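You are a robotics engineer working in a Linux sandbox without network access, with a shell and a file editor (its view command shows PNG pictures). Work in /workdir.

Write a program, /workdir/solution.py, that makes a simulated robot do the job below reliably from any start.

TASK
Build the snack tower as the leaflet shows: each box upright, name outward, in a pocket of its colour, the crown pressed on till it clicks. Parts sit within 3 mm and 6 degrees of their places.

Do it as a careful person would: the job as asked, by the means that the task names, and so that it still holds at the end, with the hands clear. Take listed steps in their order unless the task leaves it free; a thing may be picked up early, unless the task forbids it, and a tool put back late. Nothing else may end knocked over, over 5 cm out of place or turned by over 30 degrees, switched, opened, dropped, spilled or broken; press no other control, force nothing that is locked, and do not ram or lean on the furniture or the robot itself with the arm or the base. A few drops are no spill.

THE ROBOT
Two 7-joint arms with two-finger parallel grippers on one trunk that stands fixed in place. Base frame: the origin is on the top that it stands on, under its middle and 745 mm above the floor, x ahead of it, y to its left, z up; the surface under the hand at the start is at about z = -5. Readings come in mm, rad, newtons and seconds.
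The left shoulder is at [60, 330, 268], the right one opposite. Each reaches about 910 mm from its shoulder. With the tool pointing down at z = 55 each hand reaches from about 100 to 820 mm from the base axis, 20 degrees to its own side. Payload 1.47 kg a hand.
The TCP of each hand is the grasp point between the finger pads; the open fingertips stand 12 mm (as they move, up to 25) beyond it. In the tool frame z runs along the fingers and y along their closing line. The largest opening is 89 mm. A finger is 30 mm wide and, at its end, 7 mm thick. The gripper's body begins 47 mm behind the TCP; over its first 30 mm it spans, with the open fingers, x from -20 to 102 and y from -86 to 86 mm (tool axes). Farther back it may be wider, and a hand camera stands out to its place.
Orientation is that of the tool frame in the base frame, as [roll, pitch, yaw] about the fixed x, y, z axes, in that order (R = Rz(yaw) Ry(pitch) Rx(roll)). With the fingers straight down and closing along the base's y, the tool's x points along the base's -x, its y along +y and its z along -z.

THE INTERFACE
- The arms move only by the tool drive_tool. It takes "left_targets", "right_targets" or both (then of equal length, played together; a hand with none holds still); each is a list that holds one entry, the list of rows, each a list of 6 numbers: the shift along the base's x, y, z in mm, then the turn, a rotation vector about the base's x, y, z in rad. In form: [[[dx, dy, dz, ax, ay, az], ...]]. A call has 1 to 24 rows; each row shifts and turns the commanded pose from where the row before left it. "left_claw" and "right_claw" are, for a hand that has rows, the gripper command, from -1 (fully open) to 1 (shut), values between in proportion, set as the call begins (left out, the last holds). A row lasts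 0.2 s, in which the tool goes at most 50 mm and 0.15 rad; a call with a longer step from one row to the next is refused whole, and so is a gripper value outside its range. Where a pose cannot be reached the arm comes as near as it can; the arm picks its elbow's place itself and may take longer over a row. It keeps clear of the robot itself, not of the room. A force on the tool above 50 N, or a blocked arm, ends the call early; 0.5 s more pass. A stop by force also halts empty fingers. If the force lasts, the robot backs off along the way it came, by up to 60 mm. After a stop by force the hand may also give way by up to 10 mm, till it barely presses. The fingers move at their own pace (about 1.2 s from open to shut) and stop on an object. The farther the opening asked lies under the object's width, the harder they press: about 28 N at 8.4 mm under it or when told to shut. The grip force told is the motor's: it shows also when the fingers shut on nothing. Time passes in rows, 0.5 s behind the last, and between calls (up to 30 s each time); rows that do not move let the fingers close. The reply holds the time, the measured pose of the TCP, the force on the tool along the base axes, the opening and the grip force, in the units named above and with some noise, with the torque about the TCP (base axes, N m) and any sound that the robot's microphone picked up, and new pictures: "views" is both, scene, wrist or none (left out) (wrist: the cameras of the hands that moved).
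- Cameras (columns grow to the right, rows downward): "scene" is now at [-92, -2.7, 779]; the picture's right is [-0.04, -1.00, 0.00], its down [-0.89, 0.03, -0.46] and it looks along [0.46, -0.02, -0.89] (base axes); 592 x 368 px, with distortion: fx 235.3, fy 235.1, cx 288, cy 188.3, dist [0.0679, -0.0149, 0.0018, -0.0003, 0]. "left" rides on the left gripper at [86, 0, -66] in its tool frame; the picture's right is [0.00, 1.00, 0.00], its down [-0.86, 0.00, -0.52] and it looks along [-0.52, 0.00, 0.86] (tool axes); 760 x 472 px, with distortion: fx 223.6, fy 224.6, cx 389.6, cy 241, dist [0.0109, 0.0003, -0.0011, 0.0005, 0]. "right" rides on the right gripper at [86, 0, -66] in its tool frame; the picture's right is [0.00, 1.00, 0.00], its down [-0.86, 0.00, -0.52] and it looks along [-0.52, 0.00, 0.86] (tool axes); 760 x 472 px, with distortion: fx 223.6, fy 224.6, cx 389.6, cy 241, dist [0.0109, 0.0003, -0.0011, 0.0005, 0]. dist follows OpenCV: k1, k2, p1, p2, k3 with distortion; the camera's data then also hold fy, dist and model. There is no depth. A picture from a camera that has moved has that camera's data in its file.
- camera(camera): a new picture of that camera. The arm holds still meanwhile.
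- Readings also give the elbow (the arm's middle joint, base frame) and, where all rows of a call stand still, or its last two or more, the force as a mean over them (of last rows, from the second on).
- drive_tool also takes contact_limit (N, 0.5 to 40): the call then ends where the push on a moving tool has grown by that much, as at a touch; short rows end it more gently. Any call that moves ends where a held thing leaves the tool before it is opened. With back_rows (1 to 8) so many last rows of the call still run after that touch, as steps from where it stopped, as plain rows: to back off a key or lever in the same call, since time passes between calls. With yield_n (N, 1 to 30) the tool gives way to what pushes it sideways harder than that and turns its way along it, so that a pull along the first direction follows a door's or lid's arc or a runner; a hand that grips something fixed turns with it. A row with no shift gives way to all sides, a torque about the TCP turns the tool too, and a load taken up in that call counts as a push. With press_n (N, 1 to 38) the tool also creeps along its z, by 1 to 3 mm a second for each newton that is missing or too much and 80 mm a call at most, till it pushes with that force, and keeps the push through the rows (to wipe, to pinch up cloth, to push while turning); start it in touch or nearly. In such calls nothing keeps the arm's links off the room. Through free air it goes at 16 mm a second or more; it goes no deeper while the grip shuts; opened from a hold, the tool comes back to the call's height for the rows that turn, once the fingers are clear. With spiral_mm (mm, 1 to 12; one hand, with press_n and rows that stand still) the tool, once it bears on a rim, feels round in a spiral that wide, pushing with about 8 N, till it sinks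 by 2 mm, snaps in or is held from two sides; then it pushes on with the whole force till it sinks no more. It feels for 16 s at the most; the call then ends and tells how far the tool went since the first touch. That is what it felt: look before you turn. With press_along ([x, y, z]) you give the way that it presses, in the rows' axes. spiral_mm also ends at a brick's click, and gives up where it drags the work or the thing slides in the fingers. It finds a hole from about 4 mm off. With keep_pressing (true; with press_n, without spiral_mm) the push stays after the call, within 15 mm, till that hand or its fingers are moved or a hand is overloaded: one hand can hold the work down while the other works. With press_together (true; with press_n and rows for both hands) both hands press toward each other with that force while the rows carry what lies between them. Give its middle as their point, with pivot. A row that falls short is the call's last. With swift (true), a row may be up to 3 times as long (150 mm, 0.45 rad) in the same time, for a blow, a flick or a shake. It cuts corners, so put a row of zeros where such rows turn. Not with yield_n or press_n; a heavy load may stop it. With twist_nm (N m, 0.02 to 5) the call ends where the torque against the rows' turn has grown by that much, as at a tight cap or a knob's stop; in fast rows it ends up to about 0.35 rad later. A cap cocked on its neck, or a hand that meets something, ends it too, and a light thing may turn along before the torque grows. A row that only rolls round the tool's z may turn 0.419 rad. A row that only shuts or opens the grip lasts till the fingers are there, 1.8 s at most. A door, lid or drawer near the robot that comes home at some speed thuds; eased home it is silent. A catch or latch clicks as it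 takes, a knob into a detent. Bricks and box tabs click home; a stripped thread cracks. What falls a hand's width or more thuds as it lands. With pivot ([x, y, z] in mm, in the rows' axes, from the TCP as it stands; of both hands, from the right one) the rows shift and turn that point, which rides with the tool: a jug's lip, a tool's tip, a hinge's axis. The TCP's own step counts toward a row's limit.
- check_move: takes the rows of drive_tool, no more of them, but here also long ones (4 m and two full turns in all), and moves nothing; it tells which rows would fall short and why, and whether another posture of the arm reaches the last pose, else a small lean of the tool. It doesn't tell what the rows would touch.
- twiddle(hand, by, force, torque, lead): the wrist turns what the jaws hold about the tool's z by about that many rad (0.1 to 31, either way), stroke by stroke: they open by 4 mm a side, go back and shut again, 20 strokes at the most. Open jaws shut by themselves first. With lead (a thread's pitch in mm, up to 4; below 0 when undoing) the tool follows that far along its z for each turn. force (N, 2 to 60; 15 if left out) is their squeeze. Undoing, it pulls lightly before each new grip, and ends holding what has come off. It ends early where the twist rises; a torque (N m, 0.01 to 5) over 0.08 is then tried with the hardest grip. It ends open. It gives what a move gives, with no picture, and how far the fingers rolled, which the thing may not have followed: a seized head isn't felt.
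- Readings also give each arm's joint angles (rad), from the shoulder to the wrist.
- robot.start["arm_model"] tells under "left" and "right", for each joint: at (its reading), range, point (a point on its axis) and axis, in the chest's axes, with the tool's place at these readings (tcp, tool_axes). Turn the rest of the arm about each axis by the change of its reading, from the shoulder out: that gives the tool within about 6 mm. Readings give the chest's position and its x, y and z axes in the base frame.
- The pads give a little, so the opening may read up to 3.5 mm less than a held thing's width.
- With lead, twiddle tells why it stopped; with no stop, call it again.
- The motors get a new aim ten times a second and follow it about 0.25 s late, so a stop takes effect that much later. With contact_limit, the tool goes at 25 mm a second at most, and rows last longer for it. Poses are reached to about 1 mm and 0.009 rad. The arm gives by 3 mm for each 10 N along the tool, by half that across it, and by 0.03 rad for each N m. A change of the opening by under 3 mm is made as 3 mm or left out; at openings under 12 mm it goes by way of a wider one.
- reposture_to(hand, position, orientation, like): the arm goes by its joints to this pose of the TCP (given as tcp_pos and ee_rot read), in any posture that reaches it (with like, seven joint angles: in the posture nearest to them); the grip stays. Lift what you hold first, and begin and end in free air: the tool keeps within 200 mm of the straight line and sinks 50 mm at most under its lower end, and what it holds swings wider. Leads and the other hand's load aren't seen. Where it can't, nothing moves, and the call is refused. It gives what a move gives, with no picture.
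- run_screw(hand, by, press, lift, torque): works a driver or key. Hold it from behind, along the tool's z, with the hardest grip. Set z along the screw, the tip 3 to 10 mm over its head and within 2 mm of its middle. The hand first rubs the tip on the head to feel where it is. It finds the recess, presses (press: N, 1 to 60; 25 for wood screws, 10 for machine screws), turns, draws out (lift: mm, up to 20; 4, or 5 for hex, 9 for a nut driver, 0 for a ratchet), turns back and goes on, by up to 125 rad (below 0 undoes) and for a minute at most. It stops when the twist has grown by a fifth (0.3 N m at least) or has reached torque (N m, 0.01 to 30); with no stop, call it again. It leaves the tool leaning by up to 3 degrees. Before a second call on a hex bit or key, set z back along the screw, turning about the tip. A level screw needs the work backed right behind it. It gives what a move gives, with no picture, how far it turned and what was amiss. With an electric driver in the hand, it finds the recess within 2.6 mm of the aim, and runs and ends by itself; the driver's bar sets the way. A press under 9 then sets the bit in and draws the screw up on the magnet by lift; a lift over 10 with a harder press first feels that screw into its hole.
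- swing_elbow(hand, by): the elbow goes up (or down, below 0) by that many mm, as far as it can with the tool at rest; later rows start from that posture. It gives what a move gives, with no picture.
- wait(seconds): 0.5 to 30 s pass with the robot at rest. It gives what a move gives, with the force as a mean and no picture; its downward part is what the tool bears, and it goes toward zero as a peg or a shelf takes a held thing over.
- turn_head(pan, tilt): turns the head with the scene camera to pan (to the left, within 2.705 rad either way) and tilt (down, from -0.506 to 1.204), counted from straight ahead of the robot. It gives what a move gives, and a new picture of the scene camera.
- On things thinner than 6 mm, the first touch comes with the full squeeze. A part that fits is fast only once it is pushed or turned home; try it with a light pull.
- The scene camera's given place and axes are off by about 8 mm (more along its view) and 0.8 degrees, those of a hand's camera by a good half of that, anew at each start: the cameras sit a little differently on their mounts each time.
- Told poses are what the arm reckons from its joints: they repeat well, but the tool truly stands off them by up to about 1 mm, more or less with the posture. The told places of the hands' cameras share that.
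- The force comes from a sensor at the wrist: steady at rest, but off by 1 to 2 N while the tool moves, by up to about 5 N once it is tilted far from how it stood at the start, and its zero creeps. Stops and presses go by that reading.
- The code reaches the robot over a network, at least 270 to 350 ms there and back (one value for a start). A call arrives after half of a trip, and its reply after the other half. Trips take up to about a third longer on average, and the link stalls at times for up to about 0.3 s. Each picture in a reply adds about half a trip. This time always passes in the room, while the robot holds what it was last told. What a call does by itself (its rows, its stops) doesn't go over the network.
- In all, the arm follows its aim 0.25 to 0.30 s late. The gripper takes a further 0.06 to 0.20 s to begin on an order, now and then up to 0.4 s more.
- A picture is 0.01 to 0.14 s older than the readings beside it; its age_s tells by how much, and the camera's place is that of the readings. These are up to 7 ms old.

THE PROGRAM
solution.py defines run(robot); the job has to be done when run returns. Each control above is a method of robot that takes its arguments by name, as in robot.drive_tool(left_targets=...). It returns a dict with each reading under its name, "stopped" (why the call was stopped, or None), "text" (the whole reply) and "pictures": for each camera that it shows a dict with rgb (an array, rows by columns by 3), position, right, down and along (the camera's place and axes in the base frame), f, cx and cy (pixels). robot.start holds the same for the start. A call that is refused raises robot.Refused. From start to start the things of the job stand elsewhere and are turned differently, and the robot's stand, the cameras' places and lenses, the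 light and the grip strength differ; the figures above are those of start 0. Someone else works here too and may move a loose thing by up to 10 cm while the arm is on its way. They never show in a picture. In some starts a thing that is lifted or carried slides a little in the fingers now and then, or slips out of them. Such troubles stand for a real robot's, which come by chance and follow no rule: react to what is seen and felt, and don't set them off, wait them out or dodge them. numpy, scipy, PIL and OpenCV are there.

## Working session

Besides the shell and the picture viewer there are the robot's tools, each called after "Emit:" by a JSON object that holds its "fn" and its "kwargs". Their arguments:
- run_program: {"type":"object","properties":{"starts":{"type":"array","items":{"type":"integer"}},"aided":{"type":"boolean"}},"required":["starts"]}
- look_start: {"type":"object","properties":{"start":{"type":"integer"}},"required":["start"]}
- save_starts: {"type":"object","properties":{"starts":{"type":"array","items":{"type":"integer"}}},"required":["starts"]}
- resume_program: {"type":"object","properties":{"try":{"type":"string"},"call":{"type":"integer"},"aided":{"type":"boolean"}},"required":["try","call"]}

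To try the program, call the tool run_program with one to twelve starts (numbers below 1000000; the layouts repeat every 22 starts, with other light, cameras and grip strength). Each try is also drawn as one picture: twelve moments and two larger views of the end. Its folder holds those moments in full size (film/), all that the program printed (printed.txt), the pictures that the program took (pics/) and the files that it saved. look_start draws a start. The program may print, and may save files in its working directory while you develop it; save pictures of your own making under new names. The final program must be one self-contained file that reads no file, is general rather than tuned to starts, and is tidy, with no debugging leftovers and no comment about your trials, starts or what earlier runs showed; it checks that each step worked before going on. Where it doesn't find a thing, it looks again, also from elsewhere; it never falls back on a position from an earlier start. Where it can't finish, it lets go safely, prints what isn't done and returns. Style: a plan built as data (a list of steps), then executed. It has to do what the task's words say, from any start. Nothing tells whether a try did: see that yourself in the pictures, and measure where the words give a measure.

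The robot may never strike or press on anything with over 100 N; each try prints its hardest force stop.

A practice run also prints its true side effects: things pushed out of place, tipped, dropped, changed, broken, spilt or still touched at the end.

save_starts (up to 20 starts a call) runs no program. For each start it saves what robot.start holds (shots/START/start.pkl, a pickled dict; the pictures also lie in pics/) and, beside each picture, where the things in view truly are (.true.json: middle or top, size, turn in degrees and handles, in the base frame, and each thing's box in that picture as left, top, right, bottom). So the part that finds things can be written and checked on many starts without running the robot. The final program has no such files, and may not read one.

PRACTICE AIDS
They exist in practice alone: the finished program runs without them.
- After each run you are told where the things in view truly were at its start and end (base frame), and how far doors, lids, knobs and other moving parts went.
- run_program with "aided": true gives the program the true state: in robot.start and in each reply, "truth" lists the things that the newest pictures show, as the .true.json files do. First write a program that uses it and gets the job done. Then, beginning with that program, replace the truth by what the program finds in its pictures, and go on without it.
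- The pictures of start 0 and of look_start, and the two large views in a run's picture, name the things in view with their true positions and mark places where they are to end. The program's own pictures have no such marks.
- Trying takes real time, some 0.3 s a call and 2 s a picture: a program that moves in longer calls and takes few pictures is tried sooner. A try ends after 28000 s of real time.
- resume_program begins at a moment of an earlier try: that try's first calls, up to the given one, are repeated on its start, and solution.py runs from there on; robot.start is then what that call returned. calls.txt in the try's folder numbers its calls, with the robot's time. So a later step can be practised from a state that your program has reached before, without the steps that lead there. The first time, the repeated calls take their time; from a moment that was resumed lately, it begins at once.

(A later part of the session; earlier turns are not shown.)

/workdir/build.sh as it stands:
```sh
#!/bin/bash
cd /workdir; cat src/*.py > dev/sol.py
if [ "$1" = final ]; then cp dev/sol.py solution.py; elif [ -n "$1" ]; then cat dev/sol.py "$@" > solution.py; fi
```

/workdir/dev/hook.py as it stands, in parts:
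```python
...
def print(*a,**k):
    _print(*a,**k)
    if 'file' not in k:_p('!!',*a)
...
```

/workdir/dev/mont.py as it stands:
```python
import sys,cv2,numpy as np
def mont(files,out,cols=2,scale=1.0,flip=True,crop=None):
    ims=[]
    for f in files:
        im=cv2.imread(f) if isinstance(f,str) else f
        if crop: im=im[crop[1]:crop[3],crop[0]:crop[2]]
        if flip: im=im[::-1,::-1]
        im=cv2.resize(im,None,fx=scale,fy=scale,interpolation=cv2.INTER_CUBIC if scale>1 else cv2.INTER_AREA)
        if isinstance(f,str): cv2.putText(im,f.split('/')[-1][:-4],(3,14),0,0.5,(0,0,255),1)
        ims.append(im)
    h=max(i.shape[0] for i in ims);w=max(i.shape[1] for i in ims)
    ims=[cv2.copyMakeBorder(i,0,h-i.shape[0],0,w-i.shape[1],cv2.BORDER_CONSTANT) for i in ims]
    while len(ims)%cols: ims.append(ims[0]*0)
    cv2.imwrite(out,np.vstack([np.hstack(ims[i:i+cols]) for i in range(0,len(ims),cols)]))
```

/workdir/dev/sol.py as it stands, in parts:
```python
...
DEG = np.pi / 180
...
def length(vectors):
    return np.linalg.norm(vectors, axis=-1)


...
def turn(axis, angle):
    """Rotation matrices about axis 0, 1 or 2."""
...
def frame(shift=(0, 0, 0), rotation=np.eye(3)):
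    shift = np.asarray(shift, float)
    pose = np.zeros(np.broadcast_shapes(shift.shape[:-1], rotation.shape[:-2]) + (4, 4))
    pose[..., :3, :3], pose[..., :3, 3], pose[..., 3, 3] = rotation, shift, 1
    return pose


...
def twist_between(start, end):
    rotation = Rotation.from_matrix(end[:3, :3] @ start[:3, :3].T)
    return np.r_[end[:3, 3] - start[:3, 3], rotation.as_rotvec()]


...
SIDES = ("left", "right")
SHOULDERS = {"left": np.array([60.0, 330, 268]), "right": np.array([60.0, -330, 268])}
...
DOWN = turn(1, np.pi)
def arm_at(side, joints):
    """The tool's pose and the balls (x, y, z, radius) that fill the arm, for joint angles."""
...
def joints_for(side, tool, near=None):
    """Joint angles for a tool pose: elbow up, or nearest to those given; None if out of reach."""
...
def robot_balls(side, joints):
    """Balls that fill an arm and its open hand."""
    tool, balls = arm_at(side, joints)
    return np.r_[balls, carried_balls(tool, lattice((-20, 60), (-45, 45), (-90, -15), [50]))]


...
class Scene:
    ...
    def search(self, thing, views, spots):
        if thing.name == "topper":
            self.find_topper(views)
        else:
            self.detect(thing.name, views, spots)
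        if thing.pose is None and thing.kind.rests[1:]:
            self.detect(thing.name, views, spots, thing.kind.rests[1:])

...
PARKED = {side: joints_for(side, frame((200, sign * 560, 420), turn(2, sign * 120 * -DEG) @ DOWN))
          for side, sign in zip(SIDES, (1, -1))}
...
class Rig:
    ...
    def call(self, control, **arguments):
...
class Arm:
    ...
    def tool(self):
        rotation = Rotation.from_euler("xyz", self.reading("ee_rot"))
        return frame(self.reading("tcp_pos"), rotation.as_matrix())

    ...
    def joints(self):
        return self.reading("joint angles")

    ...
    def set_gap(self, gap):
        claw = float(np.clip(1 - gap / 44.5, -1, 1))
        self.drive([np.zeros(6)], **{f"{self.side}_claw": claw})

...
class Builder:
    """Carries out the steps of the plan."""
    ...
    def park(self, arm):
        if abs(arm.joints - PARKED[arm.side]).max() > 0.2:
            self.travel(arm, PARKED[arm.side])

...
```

```bash
cd /workdir && cat runs/016_start0/trace.txt | cut -c1-170 | head -190
```

```text
   track base [0, 1, 2, 3, 4, 5, 6, 7, 8, 9, 10, 11, 12, 13, 14, 15] OK m1.49 q0.74 s1.04 w48083 [-0.  0.  0.  0. -0.  0.]
   track tier [0, 1, 2, 3, 4, 5, 6, 7, 8, 9, 10, 11, 12, 13, 14, 15] OK m1.27 q0.29 s1.09 w14315 [ 0. -0. -0. -0.  0. -0.]
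   track large hoop [0, 1, 2, 3, 4, 5, 6, 7, 8, 9, 10, 11, 12, 13, 14, 15] OK m1.66 q1.03 s1.04 w12357 [-0. -0.  0. -0.  0. -0.]
   track small hoop [0, 1, 2, 3, 4, 5, 6, 7, 8, 9, 10, 11, 12, 13, 14, 15] OK m1.49 q1.03 s0.87 w4878 [ 0.5 -0.2 -0.   0.  -0.   0. ]
   track drum [0, 1, 2, 3, 4, 5, 6, 7, 8, 9, 10, 11, 12, 13, 14, 15] OK m1.45 q0.75 s1.00 w13333 [ 0.  0.  0. -0.  0. -0.]
   track yellow box [0, 1, 2, 3, 4, 5, 6, 7, 8, 9, 10, 11, 12, 13, 14, 15] OK m1.68 q0.94 s1.12 w2703 [-0. -0.  0.  0. -0.  0.]
   track yellow box [0, 1, 2, 3, 4, 5, 6, 7, 8, 9, 10, 11, 12, 13, 14, 15] OK m1.74 q0.98 s1.15 w2777 [ 0.   0.  -0.   0.  -0.   0.1]
   track yellow box [0, 1, 2, 3, 4, 5, 6, 7, 8, 9, 10, 11, 12, 13, 14, 15] OK m1.72 q0.95 s1.15 w3455 [ 0.   0.1 -0.   0.  -0.   0.3]
   track yellow box [0, 1, 2, 3, 4, 5, 6, 7, 8, 9, 10, 11, 12, 13, 14, 15] OK m1.82 q1.15 s1.13 w6766 [ 0. -0. -0.  0. -0.  0.]
   track green box [0, 1, 2, 3, 4, 5, 6, 7, 8, 9, 10, 11, 12, 13, 14, 15] OK m1.63 q0.84 s1.13 w3305 [-0.   0.2  0.  -0.   0.  -0. ]
   track green box [0, 1, 2, 3, 4, 5, 6, 7, 8, 9, 10, 11, 12, 13, 14, 15] OK m1.66 q1.05 s1.03 w2764 [ 0.1  0.2 -0.  -0.   0.  -0.7]
   track green box [0, 1, 2, 3, 4, 5, 6, 7, 8, 9, 10, 11, 12, 13, 14, 15] OK m1.73 q1.05 s1.10 w4716 [ 0.   0.1  0.  -0.   0.  -0.1]
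   track green box [0, 1, 2, 3, 4, 5, 6, 7, 8, 9, 10, 11, 12, 13, 14, 15] OK m1.75 q1.06 s1.12 w2952 [ 0.  -0.2 -0.  -0.   0.  -0.3]
   track purple box [0, 1, 2, 3, 4, 5, 6, 7, 8, 9, 10, 11, 12, 13, 14, 15] OK m1.71 q0.89 s1.18 w1873 [ 0. -0. -0. -0.  0. -0.]
   track purple box [0, 1, 2, 3, 4, 5, 6, 7, 8, 9, 10, 11, 12, 13, 14, 15] OK m1.76 q1.11 s1.10 w3007 [-0.  -0.1 -0.  -0.   0.  -0.3]
   track purple box [0, 1, 2, 3, 4, 5, 6, 7, 8, 9, 10, 11, 12, 13, 14, 15] OK m1.81 q1.13 s1.13 w2759 [-0.  -0.   0.   0.  -0.   0.3]
   track purple box [0, 1, 2, 3, 4, 5, 6, 7, 8, 9, 10, 11, 12, 13, 14, 15] OK m1.84 q1.19 s1.12 w2169 [-0.   0.1  0.   0.  -0.   0. ]
   track crown [0, 1, 2, 3, 4, 5, 6, 7, 8, 9, 10, 11, 12, 13, 14, 15] OK m1.84 q1.08 s1.19 w2645 [-0.1 -0.   0.   0.  -0.   0. ]
   track holder [0, 1, 2, 3, 4, 5, 6, 7, 8, 9, 10, 11, 12, 13, 14, 15] OK m1.67 q1.07 s1.03 w5724 [ 0.  -0.  -0.  -0.   0.  -0.1]
MOVE call 35 t64 drum right 0 c0 w56 g0 lean 0/0 [428.4 194.6  -4.4] [293.7   7.3   9.6]
   track drum [16] OK m1.72 q1.14 s1.04 w3406 [-0.5 -0.6  0.   0.   0.   0.4]
   track drum [17] OK m1.58 q1.13 s0.91 w7727 [-0.3 -0.1 -0.   0.  -0.  -1.1]
   feel (5,) False [ 0.1  0.5 -0.8 -0.1 -0.3  0.1] [ 0.2 -0.3  0.4]
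   held gap 56.0 F 27.1 [-0.5  0.  -0.2  0.   0.   0. ]
   track drum [18] OK m1.66 q1.14 s0.97 w10663 [ 0.4 -0.5 -0.8  0.3  0.1  0.9]
   track base [18] OK m1.76 q1.22 s1.03 w9806 [-0.2 -0.4  0.   0.  -0.  -0.1]
   feel (5,) False [-0.  -0.3 -0.2 -0.1 -0.3  0.3] [-0.1 -0.4 -0.1]
   track drum [19] OK m1.69 q1.15 s1.00 w10914 [0.  0.3 0.4 0.  0.1 0. ]
   track base [19] OK m1.86 q1.38 s1.04 w15984 [ 0.1  0.2  0.   0.  -0.   0. ]
   feel (2, 4) True [ 0.1  0.1  2.   0.  -0.1 -0.2] [-0.7 -0.2  0.8]
   track drum [20] OK m1.75 q1.14 s1.07 w3083 [-0.2  0.3  0.   0.  -0.   0.5]
MOVE call 53 t128 yellow box right 0 c1 w18 g0 lean 0/0 [459.5   1.1  -4.4] [227.2  -8.3   9.6]
   track yellow box [21] OK m2.04 q1.23 s1.30 w1178 [ 0.3 -0.5 -0.  -0.   0.  -0. ]
   track tier [21] OK m1.20 q0.22 s1.07 w2029 [ 0.4 -0.3 -0.   0.  -0.   0.1]
   track yellow box [22] OK m1.94 q1.24 s1.20 w2309 [-0.2  0.1  0.   0.  -0.   0. ]
   feel (5,) False [-0.3 -0.1 -0.7 -0.1  0.   0. ] [ 0.  -0.2  0.4]
   held gap 17.2 F 11.1 [-0.   0.  -0.6  0.   0.   0. ]
   track yellow box [23] OK m2.07 q1.24 s1.32 w3212 [-0.7  0.  -0.3 -0.   0.2  0. ]
   track base [23] OK m1.72 q1.11 s1.05 w7590 [-0.1  0.1  0.   0.  -0.   0. ]
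   feel (5,) False [-0.2 -0.2 -1.   0.3  0.   0.1] [ 0.  -0.2  0.4]
   track yellow box [24] OK m1.98 q1.24 s1.24 w1781 [-0.1 -0.  -0.8  0.   0.1  0. ]
   track base [24] OK m1.75 q1.18 s1.04 w12697 [ 0.4 -0.1  0.  -0.  -0.   0. ]
   feel (2, 4) True [ 0.6  0.6  1.3 -0.2  0.   0.1] [ 0.2 -0.1  0.7]
   track yellow box [25] OK m1.89 q1.11 s1.23 w155 [-0.2 -0.1 -0.   0.   0.  -0.2]
MOVE call 72 t163 yellow box right 90 c1 w18 g0 lean 0/0 [213.5 163.1  -4.4] [308.8 -58.9   9.6]
   track yellow box [26] OK m2.02 q1.23 s1.29 w1161 [-0.7  0.2  0.   0.  -0.   0.4]
   track yellow box [27] OK m1.94 q1.24 s1.19 w2891 [ 0.1 -0.2  0.   0.  -0.  -0.4]
   feel (5,) False [ 0.2 -0.1 -0.6  0.   0.  -0.4] [-0.1 -0.2  0.3]
   held gap 17.2 F 10.6 [-0.2  0.  -0.3  0.   0.   0. ]
   track yellow box [28] OK m1.95 q1.24 s1.20 w3048 [ 0.3 -0.  -1.  -0.  -0.6  0. ]
   track base [28] OK m1.88 q1.30 s1.10 w6157 [ 0.2  0.1 -0.   0.  -0.  -0.1]
   feel (5,) False [ 0.2  0.  -0.5 -0.1 -0.  -0.2] [-0.1 -0.3  0.3]
   track yellow box [29] OK m2.07 q1.24 s1.33 w1952 [ 0.   0.  -0.5  0.   0.5  0. ]
   track base [29] OK m1.74 q1.19 s1.03 w9954 [ 0.2 -0.2  0.   0.   0.   0. ]
   feel (2, 4) True [ 0.7  0.7  1.1 -0.1 -0.   0.3] [-0.2 -0.3  0.8]
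   track yellow box [30] OK m1.86 q1.06 s1.23 w110 [-0.7  0.1 -0.   0.  -0.  -0.6]
MOVE call 90 t200 yellow box right 180 c3 w42 g1 lean 15/15 [180.  297.9  -4.4] [359.2  22.7   9.6]
   REFUSED 91 reposture_to was refused: it found no way there; nothing moved {'hand': 'right', 'like': [1.1169801645762425, 0.60343822416923, 0.24193305324903244, 1.37778
   REFUSED 93 reposture_to was refused: it found no way there; nothing moved {'hand': 'right', 'like': [1.1169801645762425, 0.60343822416923, 0.24193305324903244, 1.37778
   REFUSED 95 reposture_to was refused: it found no way there; nothing moved {'hand': 'right', 'like': [1.1169801645762425, 0.60343822416923, 0.24193305324903244, 1.37778
   REFUSED 96 reposture_to was refused: it found no way there; nothing moved {'hand': 'right', 'like': [1.0534900822881212, 0.490219112084615, 0.23946652662451623, 1.5118
   REFUSED 98 reposture_to was refused: it found no way there; nothing moved {'hand': 'right', 'like': [1.0534900822881212, 0.490219112084615, 0.23946652662451623, 1.5118
!! fit yellow box: the right hand did not get where it was sent
MOVE call 99 t211 yellow box left 180 c5 w42 g1 lean 0/0 [126.3  27.8  -4.4] [359.2  22.7   9.6]
   track yellow box [31] OK m1.93 q1.15 s1.24 w1837 [ 0.5 -0.7 -0.   0.  -0.   0.3]
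   track yellow box [32] OK m1.89 q1.18 s1.18 w4427 [ 0.1 -0.  -0.   0.   0.  -0.4]
   feel (5,) False [ 0.2 -0.  -0.1  0.   0.  -0.1] [0.  0.5 0.6]
   held gap 40.7 F 8.5 [ 0.2  0.  -0.3  0.   0.   0. ]
   track yellow box [33] OK m2.02 q1.19 s1.30 w1684 [ 0.2  0.  -0.7 -0.  -0.3 -0. ]
   track base [33] OK m1.47 q0.69 s1.05 w4604 [ 1.1 -0.   0.  -0.   0.   0.1]
   feel (5,) False [-0.5 -0.8 -1.2  0.   0.  -0.1] [0.1 0.2 0.5]
   track yellow box [34] OK m1.99 q1.19 s1.28 w372 [ 0.  -0.  -0.8  0.  -0.3 -0. ]
   track base [34] OK m1.55 q0.80 s1.07 w6408 [-0.1 -0.1  0.   0.  -0.  -0. ]
   feel (2, 4) True [-0.4 -0.2  1.3  0.   0.  -0.1] [0.  0.4 0.8]
   track yellow box [35] OK m1.45 q0.91 s1.11 w52 [-1.1  0.5  0.   0.   0.  -0.3]
MOVE call 120 t256 yellow box right 270 c9 w42 g1 lean 30/30 [180.  297.9  -4.4] [278.5  73.8   9.6]
   REFUSED 124 reposture_to was refused: it found no way there; nothing moved {'hand': 'right', 'like': [0.8408968831149364, 0.6496885657944383, 0.5035777981096664, 1.435
   REFUSED 126 reposture_to was refused: it found no way there; nothing moved {'hand': 'right', 'like': [0.8408968831149364, 0.6496885657944383, 0.5035777981096664, 1.435
!! fit yellow box: the right hand did not get where it was sent
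MOVE call 127 t271 yellow box left 270 c9 w42 g1 lean 15/15 [180.  297.9  -4.4] [278.5  73.8   9.6]
   REFUSED 130 reposture_to was refused: it found no way there; nothing moved {'hand': 'left', 'like': [-0.6787675770469418, -1.4638692569823448, 0.7270639286252265, 2.85
   REFUSED 132 reposture_to was refused: it found no way there; nothing moved {'hand': 'left', 'like': [-0.6787675770469418, -1.4638692569823448, 0.7270639286252265, 2.85
   REFUSED 134 reposture_to was refused: it found no way there; nothing moved {'hand': 'left', 'like': [-0.6787675770469418, -1.4638692569823448, 0.7270639286252265, 2.85
   track yellow box [36] OK m1.81 q1.03 s1.20 w1640 [-0.1  0.7  0.  -0.1  0.  -0.5]
   track yellow box [37] OK m1.85 q1.13 s1.17 w3750 [ 0.1  0.1 -0.   0.3  0.   1. ]
   feel (5,) False [-0.2  0.2 -0.6 -0.   0.2 -0.1] [-0.5  0.5  1.4]
   held gap 40.7 F 8.7 [ 0.1  0.  -0.3  0.   0.   0. ]
   track yellow box [38] OK m1.85 q1.08 s1.21 w4748 [ 0.3  0.  -0.9 -0.  -0.5 -0. ]
   track base [38] OK m1.91 q1.39 s1.08 w3732 [ 0.7  0.6 -0.2  0.  -0.   0.1]
   feel (5,) False [ 0.2  0.4 -0.8 -0.3 -0.3 -0.2] [0.4 0.4 0.3]
   track yellow box [39] OK m1.60 q0.98 s1.01 w3452 [-0.7 -0.  -0.8 -0.  -0.5 -0. ]
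   track base [39] OK m1.43 q1.14 s0.74 w2827 [ 0.2  0.1 -0.1 -0.  -0.  -0.1]
   feel (2, 4) True [ 0.3  0.8  1.4  0.2 -0.   0.2] [0.5 0.7 1. ]
   track yellow box [40] OK m1.89 q1.12 s1.22 w1211 [-0.6 -0.6  0.2 -0.1 -0.  -0.3]
MOVE call 152 t314 green box right 45 c1 w18 g0 lean 0/0 [111.   81.   -4.4] [257.6 -51.2   9.6]
   track green box [41] OK m2.04 q1.38 s1.21 w1228 [-0.5 -0.1  0.   0.   0.   1.1]
   track green box [42] OK m2.08 q1.42 s1.23 w2848 [-0.2  0.1 -0.   0.   0.  -0.5]
   feel (5,) False [-0.1 -0.9 -0.3  0.2  0.1 -0.2] [ 0.  -0.5  0.4]
   held gap 17.2 F 10.8 [ 0.5  0.  -0.1  0.   0.   0. ]
   track green box [43] OK m2.15 q1.38 s1.33 w3716 [-0.1  0.  -1.   0.   0.1 -0. ]
   track base [43] OK m1.64 q1.07 s0.99 w4240 [-0.5 -0.6  0.   0.  -0.  -0.1]
   feel (5,) False [ 0.4 -0.6  0.7 -0.3  0.5  0.1] [ 0.2 -0.4  0.4]
   track green box [44] OK m2.10 q1.31 s1.31 w3174 [-0.1 -0.  -0.6 -0.   0.3 -0. ]
   track base [44] OK m1.73 q1.24 s0.99 w5522 [ 0.  -0.1 -0.   0.  -0.   0. ]
   feel (2, 4) False [ 0.2 -0.9  1.3  0.2 -0.1  0.1] [ 0.2 -0.2  1.9]
   track green box [45] OK m1.42 q0.56 s1.08 w611 [ 0.3  0.6  0.  -0.   0.   0.4]
MOVE call 172 t354 green box left 135 c1 w18 g0 lean 0/0 [370.1 402.1  -4.4] [351.3 -28.5   9.6]
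   track green box [46] OK m2.04 q1.39 s1.20 w1320 [-0.1  0.2  0.   0.   0.  -0.1]
   track green box [47] OK m2.08 q1.42 s1.23 w2788 [-0.1  0.3 -0.   0.   0.   0.1]
   feel (5,) False [ 0.1  0.1 -0.1  0.3 -0.2  0. ] [0.  0.2 0.8]
   held gap 17.6 F 10.2 [-0.1  0.  -0.3  0.   0.   0. ]
   track green box [48] OK m2.18 q1.42 s1.33 w3924 [-0.3 -0.  -0.7 -0.  -0.6 -0. ]
   track base [48] OK m1.87 q1.34 s1.07 w3881 [-0.  -0.5  0.   0.  -0.  -0.1]
   feel (5,) False [ 0.2 -0.1 -0.3 -0.  -0.1  0.1] [0.  0.2 0.5]
   track green box [49] OK m2.16 q1.38 s1.33 w2332 [ 0.1  0.  -0.  -0.   0.4 -0. ]
   track base [49] OK m1.66 q1.12 s0.99 w5035 [ 0.4 -0.3 -0.   0.  -0.   0.1]
   feel (2, 4) True [-0.3 -0.1  1.4 -0.  -0.1 -0.1] [-0.1  0.5  1.1]
   track green box [50] OK m1.61 q0.99 s1.02 w616 [-0.2  0.4 -0.  -0.  -0.  -0.7]
MOVE call 193 t398 green box right 225 c1 w18 g0 lean 0/0 [269.4 173.6  -4.4] [329.8  64.5   9.6]
   track green box [51] OK m2.04 q1.39 s1.21 w1166 [-0.1  0.8  0.   0.   0.  -0.5]
   track green box [52] OK m2.00 q1.39 s1.16 w3081 [ 0.  -0.3  0.   0.   0.   0.1]
   feel (5,) False [-0.4  0.2 -0.5 -0.4 -0.2  0.2] [ 0.3 -0.2  0.7]
   held gap 17.2 F 11.6 [ 0.4  0.  -0.2  0.   0.   0. ]
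   track green box [53] OK m2.09 q1.41 s1.24 w3986 [-0.8 -0.   0.1 -0.  -0.2  0. ]
   track base [53] OK m1.81 q1.34 s1.00 w3716 [-0.5 -0.3 -0.   0.   0.  -0.2]
   feel (5,) False [ 0.7 -1.2 -0.4 -0.2  0.1 -0. ] [ 0.2 -0.3  0.4]
   track green box [54] OK m2.13 q1.37 s1.31 w2576 [-0.2  0.   0.2 -0.  -0.1  0. ]
   track base [54] OK m1.80 q1.37 s0.97 w4378 [ 0.2  0.2  0.   0.  -0.   0.2]
   feel (2, 4) True [-0.  -0.7  1.6 -0.   0.1 -0.4] [-0.4  0.   1.1]
   track green box [55] OK m1.76 q0.94 s1.20 w847 [-0.3  0.4  0.   0.  -0.   0.7]
MOVE call 215 t442 green box right 315 c1 w18 g0 lean 0/0 [169.5 228.4  -4.4] [236.   42.8   9.6]
   REFUSED 216 reposture_to was refused: it found no way there; nothing moved {'hand': 'right', 'like': [1.3768987476410397, 0.3658796040416558, 0.00026991707411806715, 1
   REFUSED 218 reposture_to was refused: it found no way there; nothing moved {'hand': 'right', 'like': [1.3768987476410397, 0.3658796040416558, 0.00026991707411806715, 1
   REFUSED 219 reposture_to was refused: it found no way there; nothing moved {'hand': 'right', 'like': [1.2584493738205198, 0.2894398020208279, 0.018634958537059033, 1.7
   REFUSED 221 reposture_to was refused: it found no way there; nothing moved {'hand': 'right', 'like': [1.2584493738205198, 0.2894398020208279, 0.018634958537059033, 1.7
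!! fit green box: the right hand did not get where it was sent
MOVE call 222 t450 green box right 315 c3 w18 g0 lean 15/15 [169.5 228.4  -4.4] [236.   42.8   9.6]
   REFUSED 223 reposture_to was refused: it found no way there; nothing moved {'hand': 'right', 'like': [1.166322501729474, 0.5214514549356459, 0.16735561206202942, 1.451
   REFUSED 224 reposture_to was refused: it found no way there; nothing moved {'hand': 'right', 'like': [1.183661250864737, 0.38822572746782297, 0.09767780603101471, 1.63
   REFUSED 225 reposture_to was refused: it found no way there; nothing moved {'hand': 'right', 'like': [1.1923306254323687, 0.3216128637339115, 0.06283890301550736, 1.72
!! fit green box: the right hand did not get where it was sent
MOVE call 226 t452 green box right 315 c8 w18 g0 lean 15/15 [169.5 228.4  -4.4] [236.   42.8   9.6]
   REFUSED 227 reposture_to was refused: it found no way there; nothing moved {'hand': 'right', 'like': [1.1662424129616582, 0.521457937353902, 0.16746201526389948, 1.451
   REFUSED 229 reposture_to was refused: it found no way there; nothing moved {'hand': 'right', 'like': [1.1662424129616582, 0.521457937353902, 0.16746201526389948, 1.451
   REFUSED 230 reposture_to was refused: it found no way there; nothing moved {'hand': 'right', 'like': [1.1676212064808291, 0.453728968676951, 0.14223100763194974, 1.546
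!! fit green box: the right hand did not get where it was sent
MOVE call 231 t457 green box left 315 c10 w18 g0 lean 15/15 [169.5 228.4  -4.4] [236.   42.8   9.6]
   REFUSED 234 reposture_to was refused: it found no way there; nothing moved {'hand': 'left', 'like': [-0.6126421608419952, -1.4891144355678771, 0.6863597180468964, 2.84
   REFUSED 236 reposture_to was refused: it found no way there; nothing moved {'hand': 'left', 'like': [-0.6126421608419952, -1.4891144355678771, 0.6863597180468964, 2.84
   track green box [56] OK m2.08 q1.41 s1.24 w1470 [-0.6  0.3  0.2 -0.  -0.  -0.2]
   track green box [57] OK m2.12 q1.42 s1.26 w3607 [-0.3  0.5  0.1 -0.2 -0.  -0.7]
   feel (5,) False [ 0.1 -0.8  0.1 -0.4 -0.  -0.2] [-0.9  0.   1.5]
   held gap 17.2 F 11.2 [ 0.   0.  -0.2  0.   0.   0. ]
   track green box [58] OK m2.17 q1.42 s1.32 w4044 [ 0.4  0.  -1.   0.  -0.7  0. ]
   track base [58] OK m2.03 q1.59 s1.07 w3389 [ 0.8  0.1 -0.2  0.   0.   0.1]
   feel (5,) False [ 0.4  0.6 -1.2  0.   0.  -0.2] [ 0.4  0.2 -0.3]
   track green box [59] OK m2.13 q1.35 s1.32 w2761 [ 0.4  0.  -1.  -0.  -0.1 -0. ]
   track base [59] OK m1.86 q1.50 s0.96 w4959 [-0.2 -0.   0.1 -0.   0.  -0.1]
   feel (2, 4) True [ 1.   0.4  1.3  0.1 -0.   0.2] [1.1 0.6 0. ]
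   track green box [60] OK m1.97 q1.37 s1.14 w823 [-0.1 -0.2  0.  -0.1  0.  -0.4]
MOVE call 260 t518 large hoop left 0 c2 w52 g0 lean 0/0 [ 342.3 -203.6   -4.4] [293.4   6.4  25.6]
   REFUSED 261 reposture_to was refused: it found no way there; nothing moved {'hand': 'left', 'like': [1.2428022253812632, 0.4577818285655642, 0.00046995086029328427, 1.
   REFUSED 263 reposture_to was refused: it found no way there; nothing moved {'hand': 'left', 'like': [1.2428022253812632, 0.4577818285655642, 0.00046995086029328427, 1.
   REFUSED 265 reposture_to was refused: it found no way there; nothing moved {'hand': 'left', 'like': [1.2428022253812632, 0.4577818285655642, 0.00046995086029328427, 1.
   REFUSED 267 reposture_to was refused: it found no way there; nothing moved {'hand': 'left', 'like': [1.2428022253812632, 0.4577818285655642, 0.00046995086029328427, 1.
!! fit large hoop: the left hand did not get where it was sent
MOVE call 268 t527 large hoop left 0 c2 w52 g0 lean 0/0 [ 342.3 -203.6   -4.4] [293.4   6.4  25.6]
   REFUSED 269 reposture_to was refused: it found no way there; nothing moved {'hand': 'left', 'like': [1.2433552073969347, 0.45778179399640223, -0.00019454476392482837, 
   REFUSED 270 reposture_to was refused: it found no way there; nothing moved {'hand': 'left', 'like': [1.1811776036984674, 0.42189089699820115, 0.04540272761803758, 1.69
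   track large hoop [64] OK m1.72 q0.85 s1.21 w3435 [ 0.5  0.2 -0.  -0.   0.  -0. ]
   track large hoop [65] OK m1.65 q1.01 s1.04 w8547 [-0.4  0.1  0.  -0.   0.  -0. ]
   feel (5,) False [ 0.2 -0.2 -1.1  0.4 -0.   0.4] [-0.2  0.2  0.2]
   held gap 52.8 F 24.8 [-0.1  0.   0.3  0.   0.   0. ]
   track large hoop [66] OK m1.56 q0.56 s1.22 w13397 [ 0.2 -0.5 -0.3  0.1  0.6 -0.3]
   track base [66] OK m1.87 q1.50 s0.97 w2158 [ 0.5 -0.2  0.   0.   0.  -0.2]
   feel (5,) False [ 0.5  0.3 -0.2 -0.2  0.4  0.2] [-0.3  0.3  0.3]
   track large hoop [67] OK m1.44 q0.34 s1.24 w12430 [-0.3  0.3 -0.1 -0.   0.3  0.2]
   track base [67] OK m2.16 q1.95 s1.00 w730 [-0.1  0.   0.   0.  -0.   0.1]
   feel (2, 4) True [ 0.5 -0.7  0.7 -0.1  0.1  0.1] [-0.4  0.3  1. ]
   track large hoop [68] OK m1.39 q0.30 s1.21 w393 [ 1.3  0.4 -0.  -0.   0.  -0. ]
MOVE call 292 t568 tier right 0 c0 w24 g0 lean 0/0 [ 505.9 -117.6   -4.4] [294.1   6.5  88.6]
   track tier [69] OK m1.95 q1.39 s1.12 w3742 [-0.   0.1 -0.   0.  -0.  -0.1]
   track tier [70] OK m1.50 q0.75 s1.05 w6282 [ 0.2  0.1 -0.  -0.  -0.  -0.1]
   feel (5,) False [ 0.   0.2  0.  -0.   0.1 -0.2] [-0.2 -0.2  0.6]
   held gap 23.9 F 22.9 [ 0.1  0.  -0.4  0.   0.   0. ]
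   track tier [71] OK m1.68 q1.21 s0.96 w7941 [ 0.5  0.   0.6 -0.1  0.9 -0.3]
   track drum [71] LOST m0.00 q0.00 s0.00 w0 [0. 0. 0. 0. 0. 0.]
!! fit tier: the drum is no longer where it was
   track tier [72] OK m1.41 q0.89 s0.87 w7625 [ 0.1  0.2 -0.2 -0.1  0.1  0.1]
   feel (5,) False [-0.1 -0.5 -0.9  0.   0.1 -0.1] [-0.1 -0.1 -0.6]
```

View /workdir/runs/016_start0/film.png

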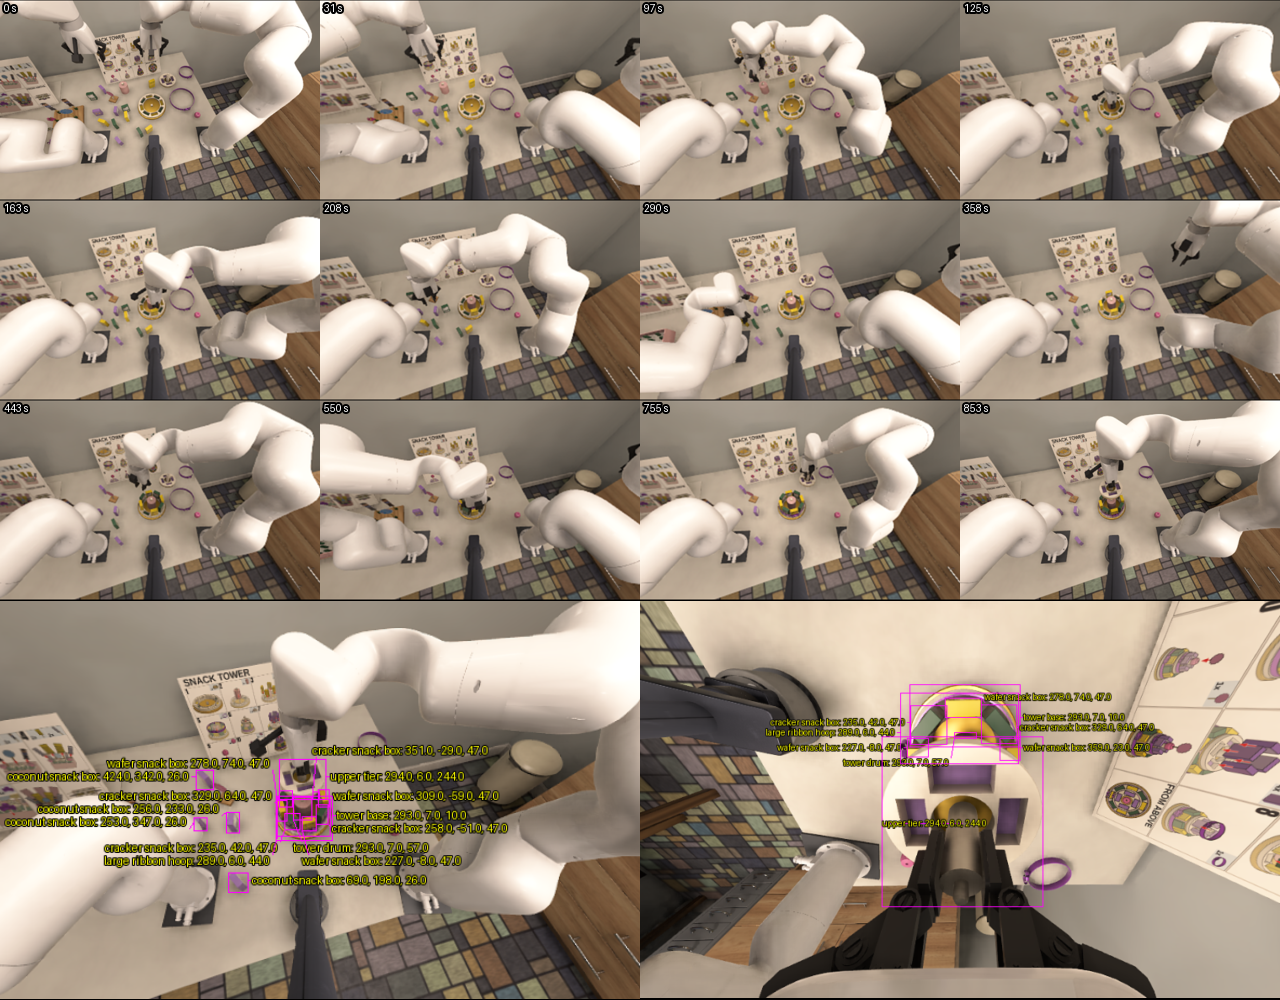

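```bash
cd /workdir && ./build.sh && cd dev && cat > /tmp/a.py <<'E'
import sys;sys.path.insert(0,'/workdir/dev')
from d import *
import re
print(PARKED)
for s in SIDES: print(robot_balls(s,PARKED[s]).round())
seen=set()
for f in sorted(glob.glob('/workdir/runs/016*/trace.txt')):
    for l in open(f):
        m=re.search(r"REFUSED.*'hand': '(\w+)', 'like': (\[.*?\])",l)
        if m:
            s=m[1];q=np.array(eval(m[2]));k=tuple(q.round(1))
            if k in seen:continue
            seen.add(k);T,b=arm_at(s,q);o=SIDES[s=='left'];ob=robot_balls(o,PARKED[o]);b=robot_balls(s,q)
            D=length(b[:,None,:3]-ob[:,:3])-b[:,None,3]-ob[:,3];i,j=np.unravel_index(D.argmin(),D.shape)
            print(f[-17:-10],s,T[:3,3].round(),q.round(2),D.min().round(),i,j)
E
OMP_NUM_THREADS=1 python3 /tmp/a.py | awk 'NR<14 || NR>42' | cut -c1-150 | head -80; cat explib.py | head -60
```

```text
{'left': array([-1.02, -0.64, -0.  ,  2.04, -0.  ,  1.73,  0.02]), 'right': array([-1.02, -0.64, -0.  ,  2.04, -0.  ,  1.73,  0.02])}
[[ 60. 330. 268.  75.]
 [ 37. 292. 328.  70.]
 [ 14. 254. 389.  65.]
 [ -1. 229. 461.  70.]
 [ -9. 217. 535.  75.]
 [ 17. 259. 609.  65.]
 [ 51. 316. 632.  55.]
 [ 87. 375. 643.  62.]
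 [123. 434. 655.  68.]
 [160. 495. 667.  65.]
 [200. 560. 667.  55.]
 [200. 560. 612.  45.]
_start0 right [214. 261. 195.] [1.05 0.49 0.24 1.51 0.12 1.12 1.13] 21.0 13 0
_start0 right [186. 295. 182.] [ 0.84  0.65  0.5   1.44  0.26  1.09 -1.61] -26.0 17 0
_start0 left [183. 297. 183.] [-0.68 -1.46  0.73  2.85  0.52  1.84 -0.92] 218.0 5 3
_start0 right [170. 228. 185.] [ 1.38  0.37  0.    1.69 -0.    1.09 -2.2 ] -32.0 18 0
_start0 right [219. 194. 191.] [ 1.26  0.29  0.02  1.78 -0.    1.07 -1.26] 26.0 18 0
_start0 right [173. 230. 185.] [ 1.17  0.52  0.17  1.45  0.12  1.34 -2.29] -26.0 18 0
_start0 right [208. 205. 188.] [ 1.18  0.39  0.1   1.64  0.06  1.21 -1.55] 5.0 18 0
_start0 right [225. 191. 190.] [ 1.19  0.32  0.06  1.73  0.03  1.14 -1.18] 36.0 16 1
_start0 right [173. 230. 185.] [1.17 0.52 0.17 1.45 0.12 1.34 0.85] -11.0 12 0
_start0 right [190. 218. 186.] [1.17 0.45 0.14 1.55 0.09 1.27 0.44] 9.0 12 0
_start0 left [173. 230. 185.] [-0.61 -1.49  0.69  2.84  0.7   1.98  0.01] 233.0 5 3
_start0 left [ 249. -225.  152.] [ 1.24  0.46  0.    1.65 -0.    1.03 -1.67] 25.0 16 0
_start0 left [ 249. -225.  152.] [ 1.24  0.46 -0.    1.65  0.    1.03  1.47] 65.0 14 0
_start0 left [ 258. -212.  157.] [ 1.18  0.42  0.05  1.69 -0.02  1.03  0.1 ] 64.0 18 0
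_start2 left [ 185. -267.  184.] [ 1.36  0.51  0.    1.48 -0.    1.15  2.36] -21.0 12 0
_start3 left [ 175. -326.  150.] [1.21 0.87 0.2  1.01 0.1  1.35 1.28] 2.0 14 0
_start3 left [ 179. -326.  149.] [1.08 1.04 0.36 0.77 0.19 1.53 1.23] 25.0 15 0
_start6 left [ 189. -174.  189.] [ 1.32  0.2  -0.    1.91  0.    1.03 -2.1 ] 12.0 16 1
_start6 left [ 254. -207.  197.] [ 1.2   0.36  0.03  1.66 -0.01  1.12 -1.22] 45.0 18 0
_start6 left [ 189. -174.  189.] [ 1.32  0.2   0.    1.91 -0.    1.03  1.04] 28.0 14 0
_start6 left [ 206. -185.  192.] [ 1.26  0.25  0.04  1.84 -0.01  1.06  0.52] 38.0 14 0
_start6 left [ 215. -190.  194.] [ 1.23  0.27  0.06  1.8  -0.02  1.07  0.26] 36.0 18 0
_start6 left [ 181. -232.  189.] [ 1.36  0.38 -0.    1.66  0.    1.1   1.64] -0.0 14 0
_start6 left [ 220. -233.  196.] [ 1.29  0.41 -0.    1.59  0.    1.14  0.69] 14.0 14 0
_start6 left [ 239. -232.  200.] [ 1.26  0.43 -0.    1.56  0.    1.16  0.22] 36.0 14 0
_start6 left [ 230. -233.  198.] [ 1.29  0.42 -0.02  1.57  0.01  1.15  0.42] 25.0 14 0
_start6 left [ 189. -174.  188.] [ 1.32  0.2  -0.    1.91  0.    1.03  2.61] 40.0 12 1
_start6 left [ 215. -205.  196.] [ 1.31  0.32 -0.02  1.73  0.01  1.09  1.38] 36.0 14 0
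_start6 left [ 202. -191.  192.] [ 1.33  0.26 -0.03  1.81  0.01  1.07  1.95] 54.0 14 0
_start6 left [ 209. -199.  194.] [ 1.34  0.29 -0.05  1.76  0.02  1.08  1.62] 42.0 14 0
_start6 left [ 189. -174.  188.] [ 1.32  0.2   0.    1.91 -0.    1.03 -0.53] 6.0 18 0
_start6 left [ 181. -232.  188.] [ 1.36  0.38  0.    1.66 -0.    1.1   0.07] -26.0 18 0
_start6 left [ 115. -172.  189.] [ 1.09  0.07  0.3   2.14  0.27  0.81 -1.14] -13.0 17 0
_start6 left [ 149. -181.  189.] [ 1.16  0.15  0.2   1.99  0.12  0.93 -0.65] -13.0 18 1
_start6 left [ 115. -172.  189.] [1.09 0.07 0.31 2.14 0.27 0.81 2.  ] 25.0 15 0
_start6 left [ 150. -181.  189.] [1.16 0.15 0.2  2.   0.12 0.92 0.91] 10.0 14 1
_start6 left [ 170. -183.  189.] [1.2  0.19 0.14 1.93 0.05 0.98 0.37] 14.0 18 0
_start6 left [ 181. -184.  190.] [1.22 0.21 0.12 1.9  0.02 1.01 0.09] 4.0 18 0
import numpy as np, pickle
from scipy.spatial.transform import Rotation as Ro
def down(yaw=0.0,pitch=0.0):
    # yaw: direction in which the camera looks; pitch: fingers swing forward
    return Ro.from_euler('z',yaw,degrees=True)*Ro.from_euler('y',-pitch,degrees=True)*Ro.from_euler('xyz',[np.pi,0,np.pi])
class Arm:
    def __init__(s,robot,side):
        s.r=robot;s.side=side;s.last=robot.start;s.sync()
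    def sync(s):
        s.p=np.array(s.last[s.side+'_tcp_pos']);s.R=Ro.from_euler('xyz',s.last[s.side+'_ee_rot'])
    def go(s,p=None,R=None,claw=None,step=45,views=None,still=0,**kw):
        p=s.p if p is None else np.array(p,float);R=s.R if R is None else R
        d=p-s.p;w=(R*s.R.inv()).as_rotvec()
        n=max(1,int(np.ceil(max(np.linalg.norm(d)/step,np.linalg.norm(w)/0.14))))
        rows=[list(np.r_[d/n,w/n])]*n+[[0]*6]*still
        while rows:
            a={s.side+'_targets':[[[float(v) for v in r] for r in rows[:24]]]};rows=rows[24:]
            if claw is not None:a[s.side+'_claw']=claw
            if views and not rows:a['views']=views
            s.last=s.r.drive_tool(**a,**kw)
            if s.last['stopped']:
                print('STOP',s.last['stopped']);s.sync();return s.last
        s.p,s.R=p,R
        e=np.array(s.last[s.side+'_tcp_pos'])-p
        print(s.side,'at',p.round(1),'err',e.round(1),'rot',np.degrees((Ro.from_euler('xyz',s.last[s.side+'_ee_rot'])*R.inv()).as_rotvec()).round(2),'t',s.last['time'],'F',s.last[s.side+'_ft_force'],'gap',s.last[s.side+'_finger_gap'],'q',s.last[s.side+'_joint angles'])
        if np.linalg.norm(e)>4:print(s.last['text']);s.sync()
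        return s.last
    def camat(s,c,R,**kw):
        return s.go(np.array(c)-R.apply([86,0,-66]),R,**kw)
    def pic(s):
        return s.r.camera(camera=s.side)
```

```bash
cd /workdir && cat > /tmp/probe.py <<'E'


import re, pickle
def run(robot):
    b=Builder(robot);rig=b.rig;R=[]
    for a in rig.arms.values(): b.park(a);a.set_gap(30)
    def repo(arm,q):
        T=arm_at(arm.side,q)[0]
        try:
            r=rig.call('reposture_to',hand=arm.side,like=list(map(float,q)),position=T[:3,3].tolist(),orientation=Rotation.from_matrix(T[:3,:3]).as_euler('xyz').tolist());arm.aim=T[:3,3];return True
        except OutOfReach as e: return False
    C={'right':[(-1.02,-.64,0,2.04,0,1.73,0),(-1.2,-.2,0,1.3,0,2.,0),(-2.4,.3,1.6,1.1,0,2.,0)],
       'left':[(-1.02,-.64,0,2.04,0,1.73,0),(-1.2,-.2,0,1.3,0,2.,0),(-2.4,.3,1.6,1.1,0,2.,0)]}
    for idle,sg in (('right',1),('left',-1)):
        I=rig.arms[idle];M=I.other;col=SHOULDERS[idle]*(1,1,0)
        for q in C[idle]:
            repo(M,joints_for(M.side,frame((380,0,280),DOWN)))
            ok=repo(I,np.array(q));print(idle,ok,I.joints.round(2),I.tool[:3,3].round())
            if q is C[idle][-1]: robot.camera(camera='scene')
            for z in (60,190,280):
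                line=[]
                for az in (25,50,75):
                    d=turn(2,sg*az*DEG)@X
                    for hd in (180,90,0):
                        T=frame(col+300*d+z*Z,turn(2,sg*az*DEG+hd*DEG)@DOWN)
                        tw=twist_between(M.tool,T)
                        rows=[tw.tolist()]+[np.r_[-9*d,0,0,0].tolist()]*23
                        t=rig.call('check_move',**{M.side+'_targets':[rows]})['text'];R.append((idle,I.joints,T,d,t))
                        m=re.search(r'fall short: rows? (\d+)',t)
                        line.append(('%d%s'%(300-9*(int(m[1])-1),'' if 'meet' in t[m.end():m.end()+80] else '?')) if m else '-')
                    line.append('|')
                print(' z',z,' '.join(line))
            line=[]
            for hd in (180,90,0):
                d=turn(2,sg*50*DEG)@X
                for r in range(310,90,-15):
                    T=frame(col+r*d+190*Z,turn(2,sg*50*DEG+hd*DEG)@DOWN);qq=joints_for(M.side,T)
                    if qq is None or not repo(M,qq):break
                line.append(r)
                repo(M,joints_for(M.side,frame((380,0,280),DOWN)))
            print(' repo refused at',line)
        repo(M,PARKED[M.side]);repo(I,PARKED[idle])
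    print(R[0][-1]);pickle.dump(R,open('probe.pkl','wb'))
E
./build.sh /tmp/probe.py
```

```text
(no output)
```

Emit:
{"fn": "run_program", "kwargs": {"starts": [0], "aided": true}}

```text
start 0: the program ran to its end; ended at 420 s after 378 calls; force stops 0; side effects: none; picture: runs/017_start0/film.png
truly, at the start (base frame, mm): tower base middle [293.0, 7.0, 10.0], turned -77.0 degrees; tower drum middle [428.0, 194.0, 43.0], turned 77.0 degrees; upper tier middle [506.0, -117.0, 36.0], turned -77.0 degrees; wafer snack box middle [213.0, 163.0, 33.0], turned -170.0 degrees; cracker snack box middle [269.0, 173.0, 33.0], turned 111.0 degrees; wafer snack box middle [126.0, 27.0, 33.0], turned -55.0 degrees; cracker snack box middle [169.0, 228.0, 33.0], turned 25.0 degrees; wafer snack box middle [179.0, 298.0, 33.0], turned -112.0 degrees; cracker snack box middle [369.0, 402.0, 33.0], turned 99.0 degrees; wafer snack box middle [459.0, 1.0, 33.0], turned -64.0 degrees; cracker snack box middle [110.0, 81.0, 33.0], turned 32.0 degrees; coconut snack box middle [69.0, 198.0, 26.0], turned -138.0 degrees; coconut snack box middle [253.0, 347.0, 26.0], turned -79.0 degrees; coconut snack box middle [424.0, 342.0, 26.0], turned -135.0 degrees; coconut snack box middle [256.0, 233.0, 26.0], turned 179.0 degrees; large ribbon hoop middle [336.0, -205.0, 14.0], turned -77.0 degrees
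truly, at the end (base frame, mm): tower base middle [293.0, 7.0, 10.0], turned -77.0 degrees; tower drum middle [428.0, 194.0, 43.0], turned 77.0 degrees; upper tier middle [506.0, -117.0, 36.0], turned -77.0 degrees; wafer snack box middle [213.0, 163.0, 33.0], turned -170.0 degrees; cracker snack box middle [269.0, 173.0, 33.0], turned 111.0 degrees; wafer snack box middle [126.0, 27.0, 33.0], turned -55.0 degrees; cracker snack box middle [169.0, 228.0, 33.0], turned 25.0 degrees; wafer snack box middle [179.0, 298.0, 33.0], turned -112.0 degrees; cracker snack box middle [369.0, 402.0, 33.0], turned 99.0 degrees; wafer snack box middle [459.0, 1.0, 33.0], turned -64.0 degrees; cracker snack box middle [110.0, 81.0, 33.0], turned 32.0 degrees; coconut snack box middle [69.0, 198.0, 26.0], turned -138.0 degrees; coconut snack box middle [253.0, 347.0, 26.0], turned -79.0 degrees; coconut snack box middle [424.0, 342.0, 26.0], turned -135.0 degrees; coconut snack box middle [256.0, 233.0, 26.0], turned 179.0 degrees; large ribbon hoop middle [336.0, -205.0, 14.0], turned -77.0 degrees
right True [-0.99 -0.64 -0.01  2.04 -0.01  1.73  0.02] [ 202. -561.  423.]
 z 60 300? 174 174 | 300? 174 174 | 264? 183 183 |
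 z 190 300? 192 237? | 300? 192 246? | 210? 201 210 |
 z 280 300? 183 201 | 300? 201 237? | 210? 219? 255? |
 repo refused at [190, 190, 235]
right True [-1.14 -0.19 -0.05  1.29 -0.01  2.    0.01] [ 187. -657.  547.]
 z 60 300? 174 174 | 300? 156 165 | 264? 138 165 |
 z 190 300? 192 246? | 300? 183 228? | 210? 165 192 |
 z 280 300? 201 228? | 300? 192 237? | 210? 174 228? |
 repo refused at [190, 175, 235]
right True [-2.41  0.28  1.58  1.1   0.03  2.   -0.02] [ 285. -678.  533.]
 z 60 300? 129 174 | 300? 129 165 | 264? 120 165 |
 z 190 300? 120 174 | 300? 120 174 | 210? 129 183 |
 z 280 300? 93 138 | 300? 93 129 | 210? 102 138 |
 repo refused at [115, 115, 175]
left True [-0.99 -0.64 -0.02  2.04 -0.01  1.73  0.01] [201. 560. 424.]
 z 60 300? 165 174 | 300? 174 174 | 264? 183 183 |
 z 190 300? 192 237? | 300? 192 246? | 210? 192 219? |
 z 280 300? 183 201 | 300? 201 237? | 210? 219? 255? |
 repo refused at [190, 190, 235]
left True [-1.14 -0.2  -0.04  1.3  -0.01  2.    0.01] [186. 656. 547.]
 z 60 300? 174 174 | 300? 165 165 | 264? 138 165 |
 z 190 300? 192 246? | 300? 174 228? | 210? 156 192 |
 z 280 300? 201 228? | 300? 192 237? | 210? 174 228? |
 repo refused at [175, 175, 235]
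left True [-2.4   0.28  1.57  1.1   0.03  2.   -0.02] [285. 678. 533.]
 z 60 300? 129 174 | 300? 129 165 | 264? 120 165 |
 z 190 300? 111 174 | 300? 120 174 | 210? 129 183 |
 z 280 300? 93 138 | 300? 93 129 | 210? 102 138 |
 repo refused at [115, 115, 175]
left hand would fall short: row 1, 2, 3, 4, 5, 6, 7, 8, 9, 10, 11, 12, 13, 14, 15, 16, 17, 18, 19, 20, 21, 22, 23, 24 (row 1: joint 7 at its end (1 is at the shoulder); short by 113.0 mm and 1.012 rad; no clear posture reaches the last pose from here)
```

```bash
cd /workdir
sed -n 88,102p runs/016_start0/calls.txt | cut -c1-330; grep -c . runs/016_start6/calls.txt; tail -12 runs/016_start6/calls.txt | cut -c1-330; grep -n "!!" runs/016_start[1235]/trace.txt | cut -c1-150 | awk -F: '{print $1,$2,$3,$4}' | uniq -f2 -c
```

```text
88 197.4 s drive_tool
89 199.4 s drive_tool
90 200.6 s drive_tool
91 205.0 s reposture_to
92 207.6 s reposture_to
93 209.7 s reposture_to
94 211.6 s drive_tool
95 215.7 s reposture_to
96 218.9 s reposture_to
97 221.4 s reposture_to
98 223.8 s reposture_to
99 224.1 s check_move
100 225.9 s drive_tool
101 227.0 s drive_tool
102 228.7 s drive_tool
91
80 189.9 s drive_tool
81 191.7 s drive_tool
82 194.7 s reposture_to
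83 196.5 s reposture_to
84 198.5 s drive_tool
85 200.8 s drive_tool
86 203.6 s reposture_to
87 205.6 s reposture_to
88 207.6 s drive_tool
89 209.4 s drive_tool
90 211.6 s drive_tool
91 215.3 s drive_tool
      8 runs/016_start1/trace.txt 156 !! fit tier  the drum is no longer where it was
      1 runs/016_start1/trace.txt 248 !! Not done  Step(action='fit', part='tier', on='drum', facing='base', sighted_by='drum', radius=0, height=79, turns=(0,
      1 runs/016_start1/trace.txt 249 !! END real 766 cpu 49 sim 843 calls 410 pics 116 
      1 runs/016_start2/trace.txt 126 !! fit green box  the left hand did not get where it was sent
      6 runs/016_start2/trace.txt 159 !! fit tier  the drum is no longer where it was
      1 runs/016_start2/trace.txt 233 !! fit tier  a part is no longer where it was
      1 runs/016_start2/trace.txt 241 !! fit tier  the drum is no longer where it was
      1 runs/016_start2/trace.txt 242 !! Not done  Step(action='fit', part='tier', on='drum', facing='base', sighted_by='drum', radius=0, height=79, turns=(0,
      1 runs/016_start2/trace.txt 243 !! END real 745 cpu 48 sim 771 calls 408 pics 115 
      2 runs/016_start3/trace.txt 175 !! fit large hoop  the left hand did not get where it was sent
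      6 runs/016_start3/trace.txt 196 !! fit large hoop  the large hoop has shifted in the hand
      1 runs/016_start3/trace.txt 207 !! Not done  Step(action='fit', part='large hoop', on='base', facing='base', sighted_by='base', radius=0, height=30, tur
      1 runs/016_start3/trace.txt 208 !! END real 693 cpu 51 sim 732 calls 351 pics 94 
      8 runs/016_start5/trace.txt 134 !! fit large hoop  the large hoop has shifted in the hand
      1 runs/016_start5/trace.txt 149 !! Not done  Step(action='fit', part='large hoop', on='base', facing='base', sighted_by='base', radius=0, height=30, tur
      1 runs/016_start5/trace.txt 150 !! END real 500 cpu 41 sim 504 calls 247 pics 74 
```

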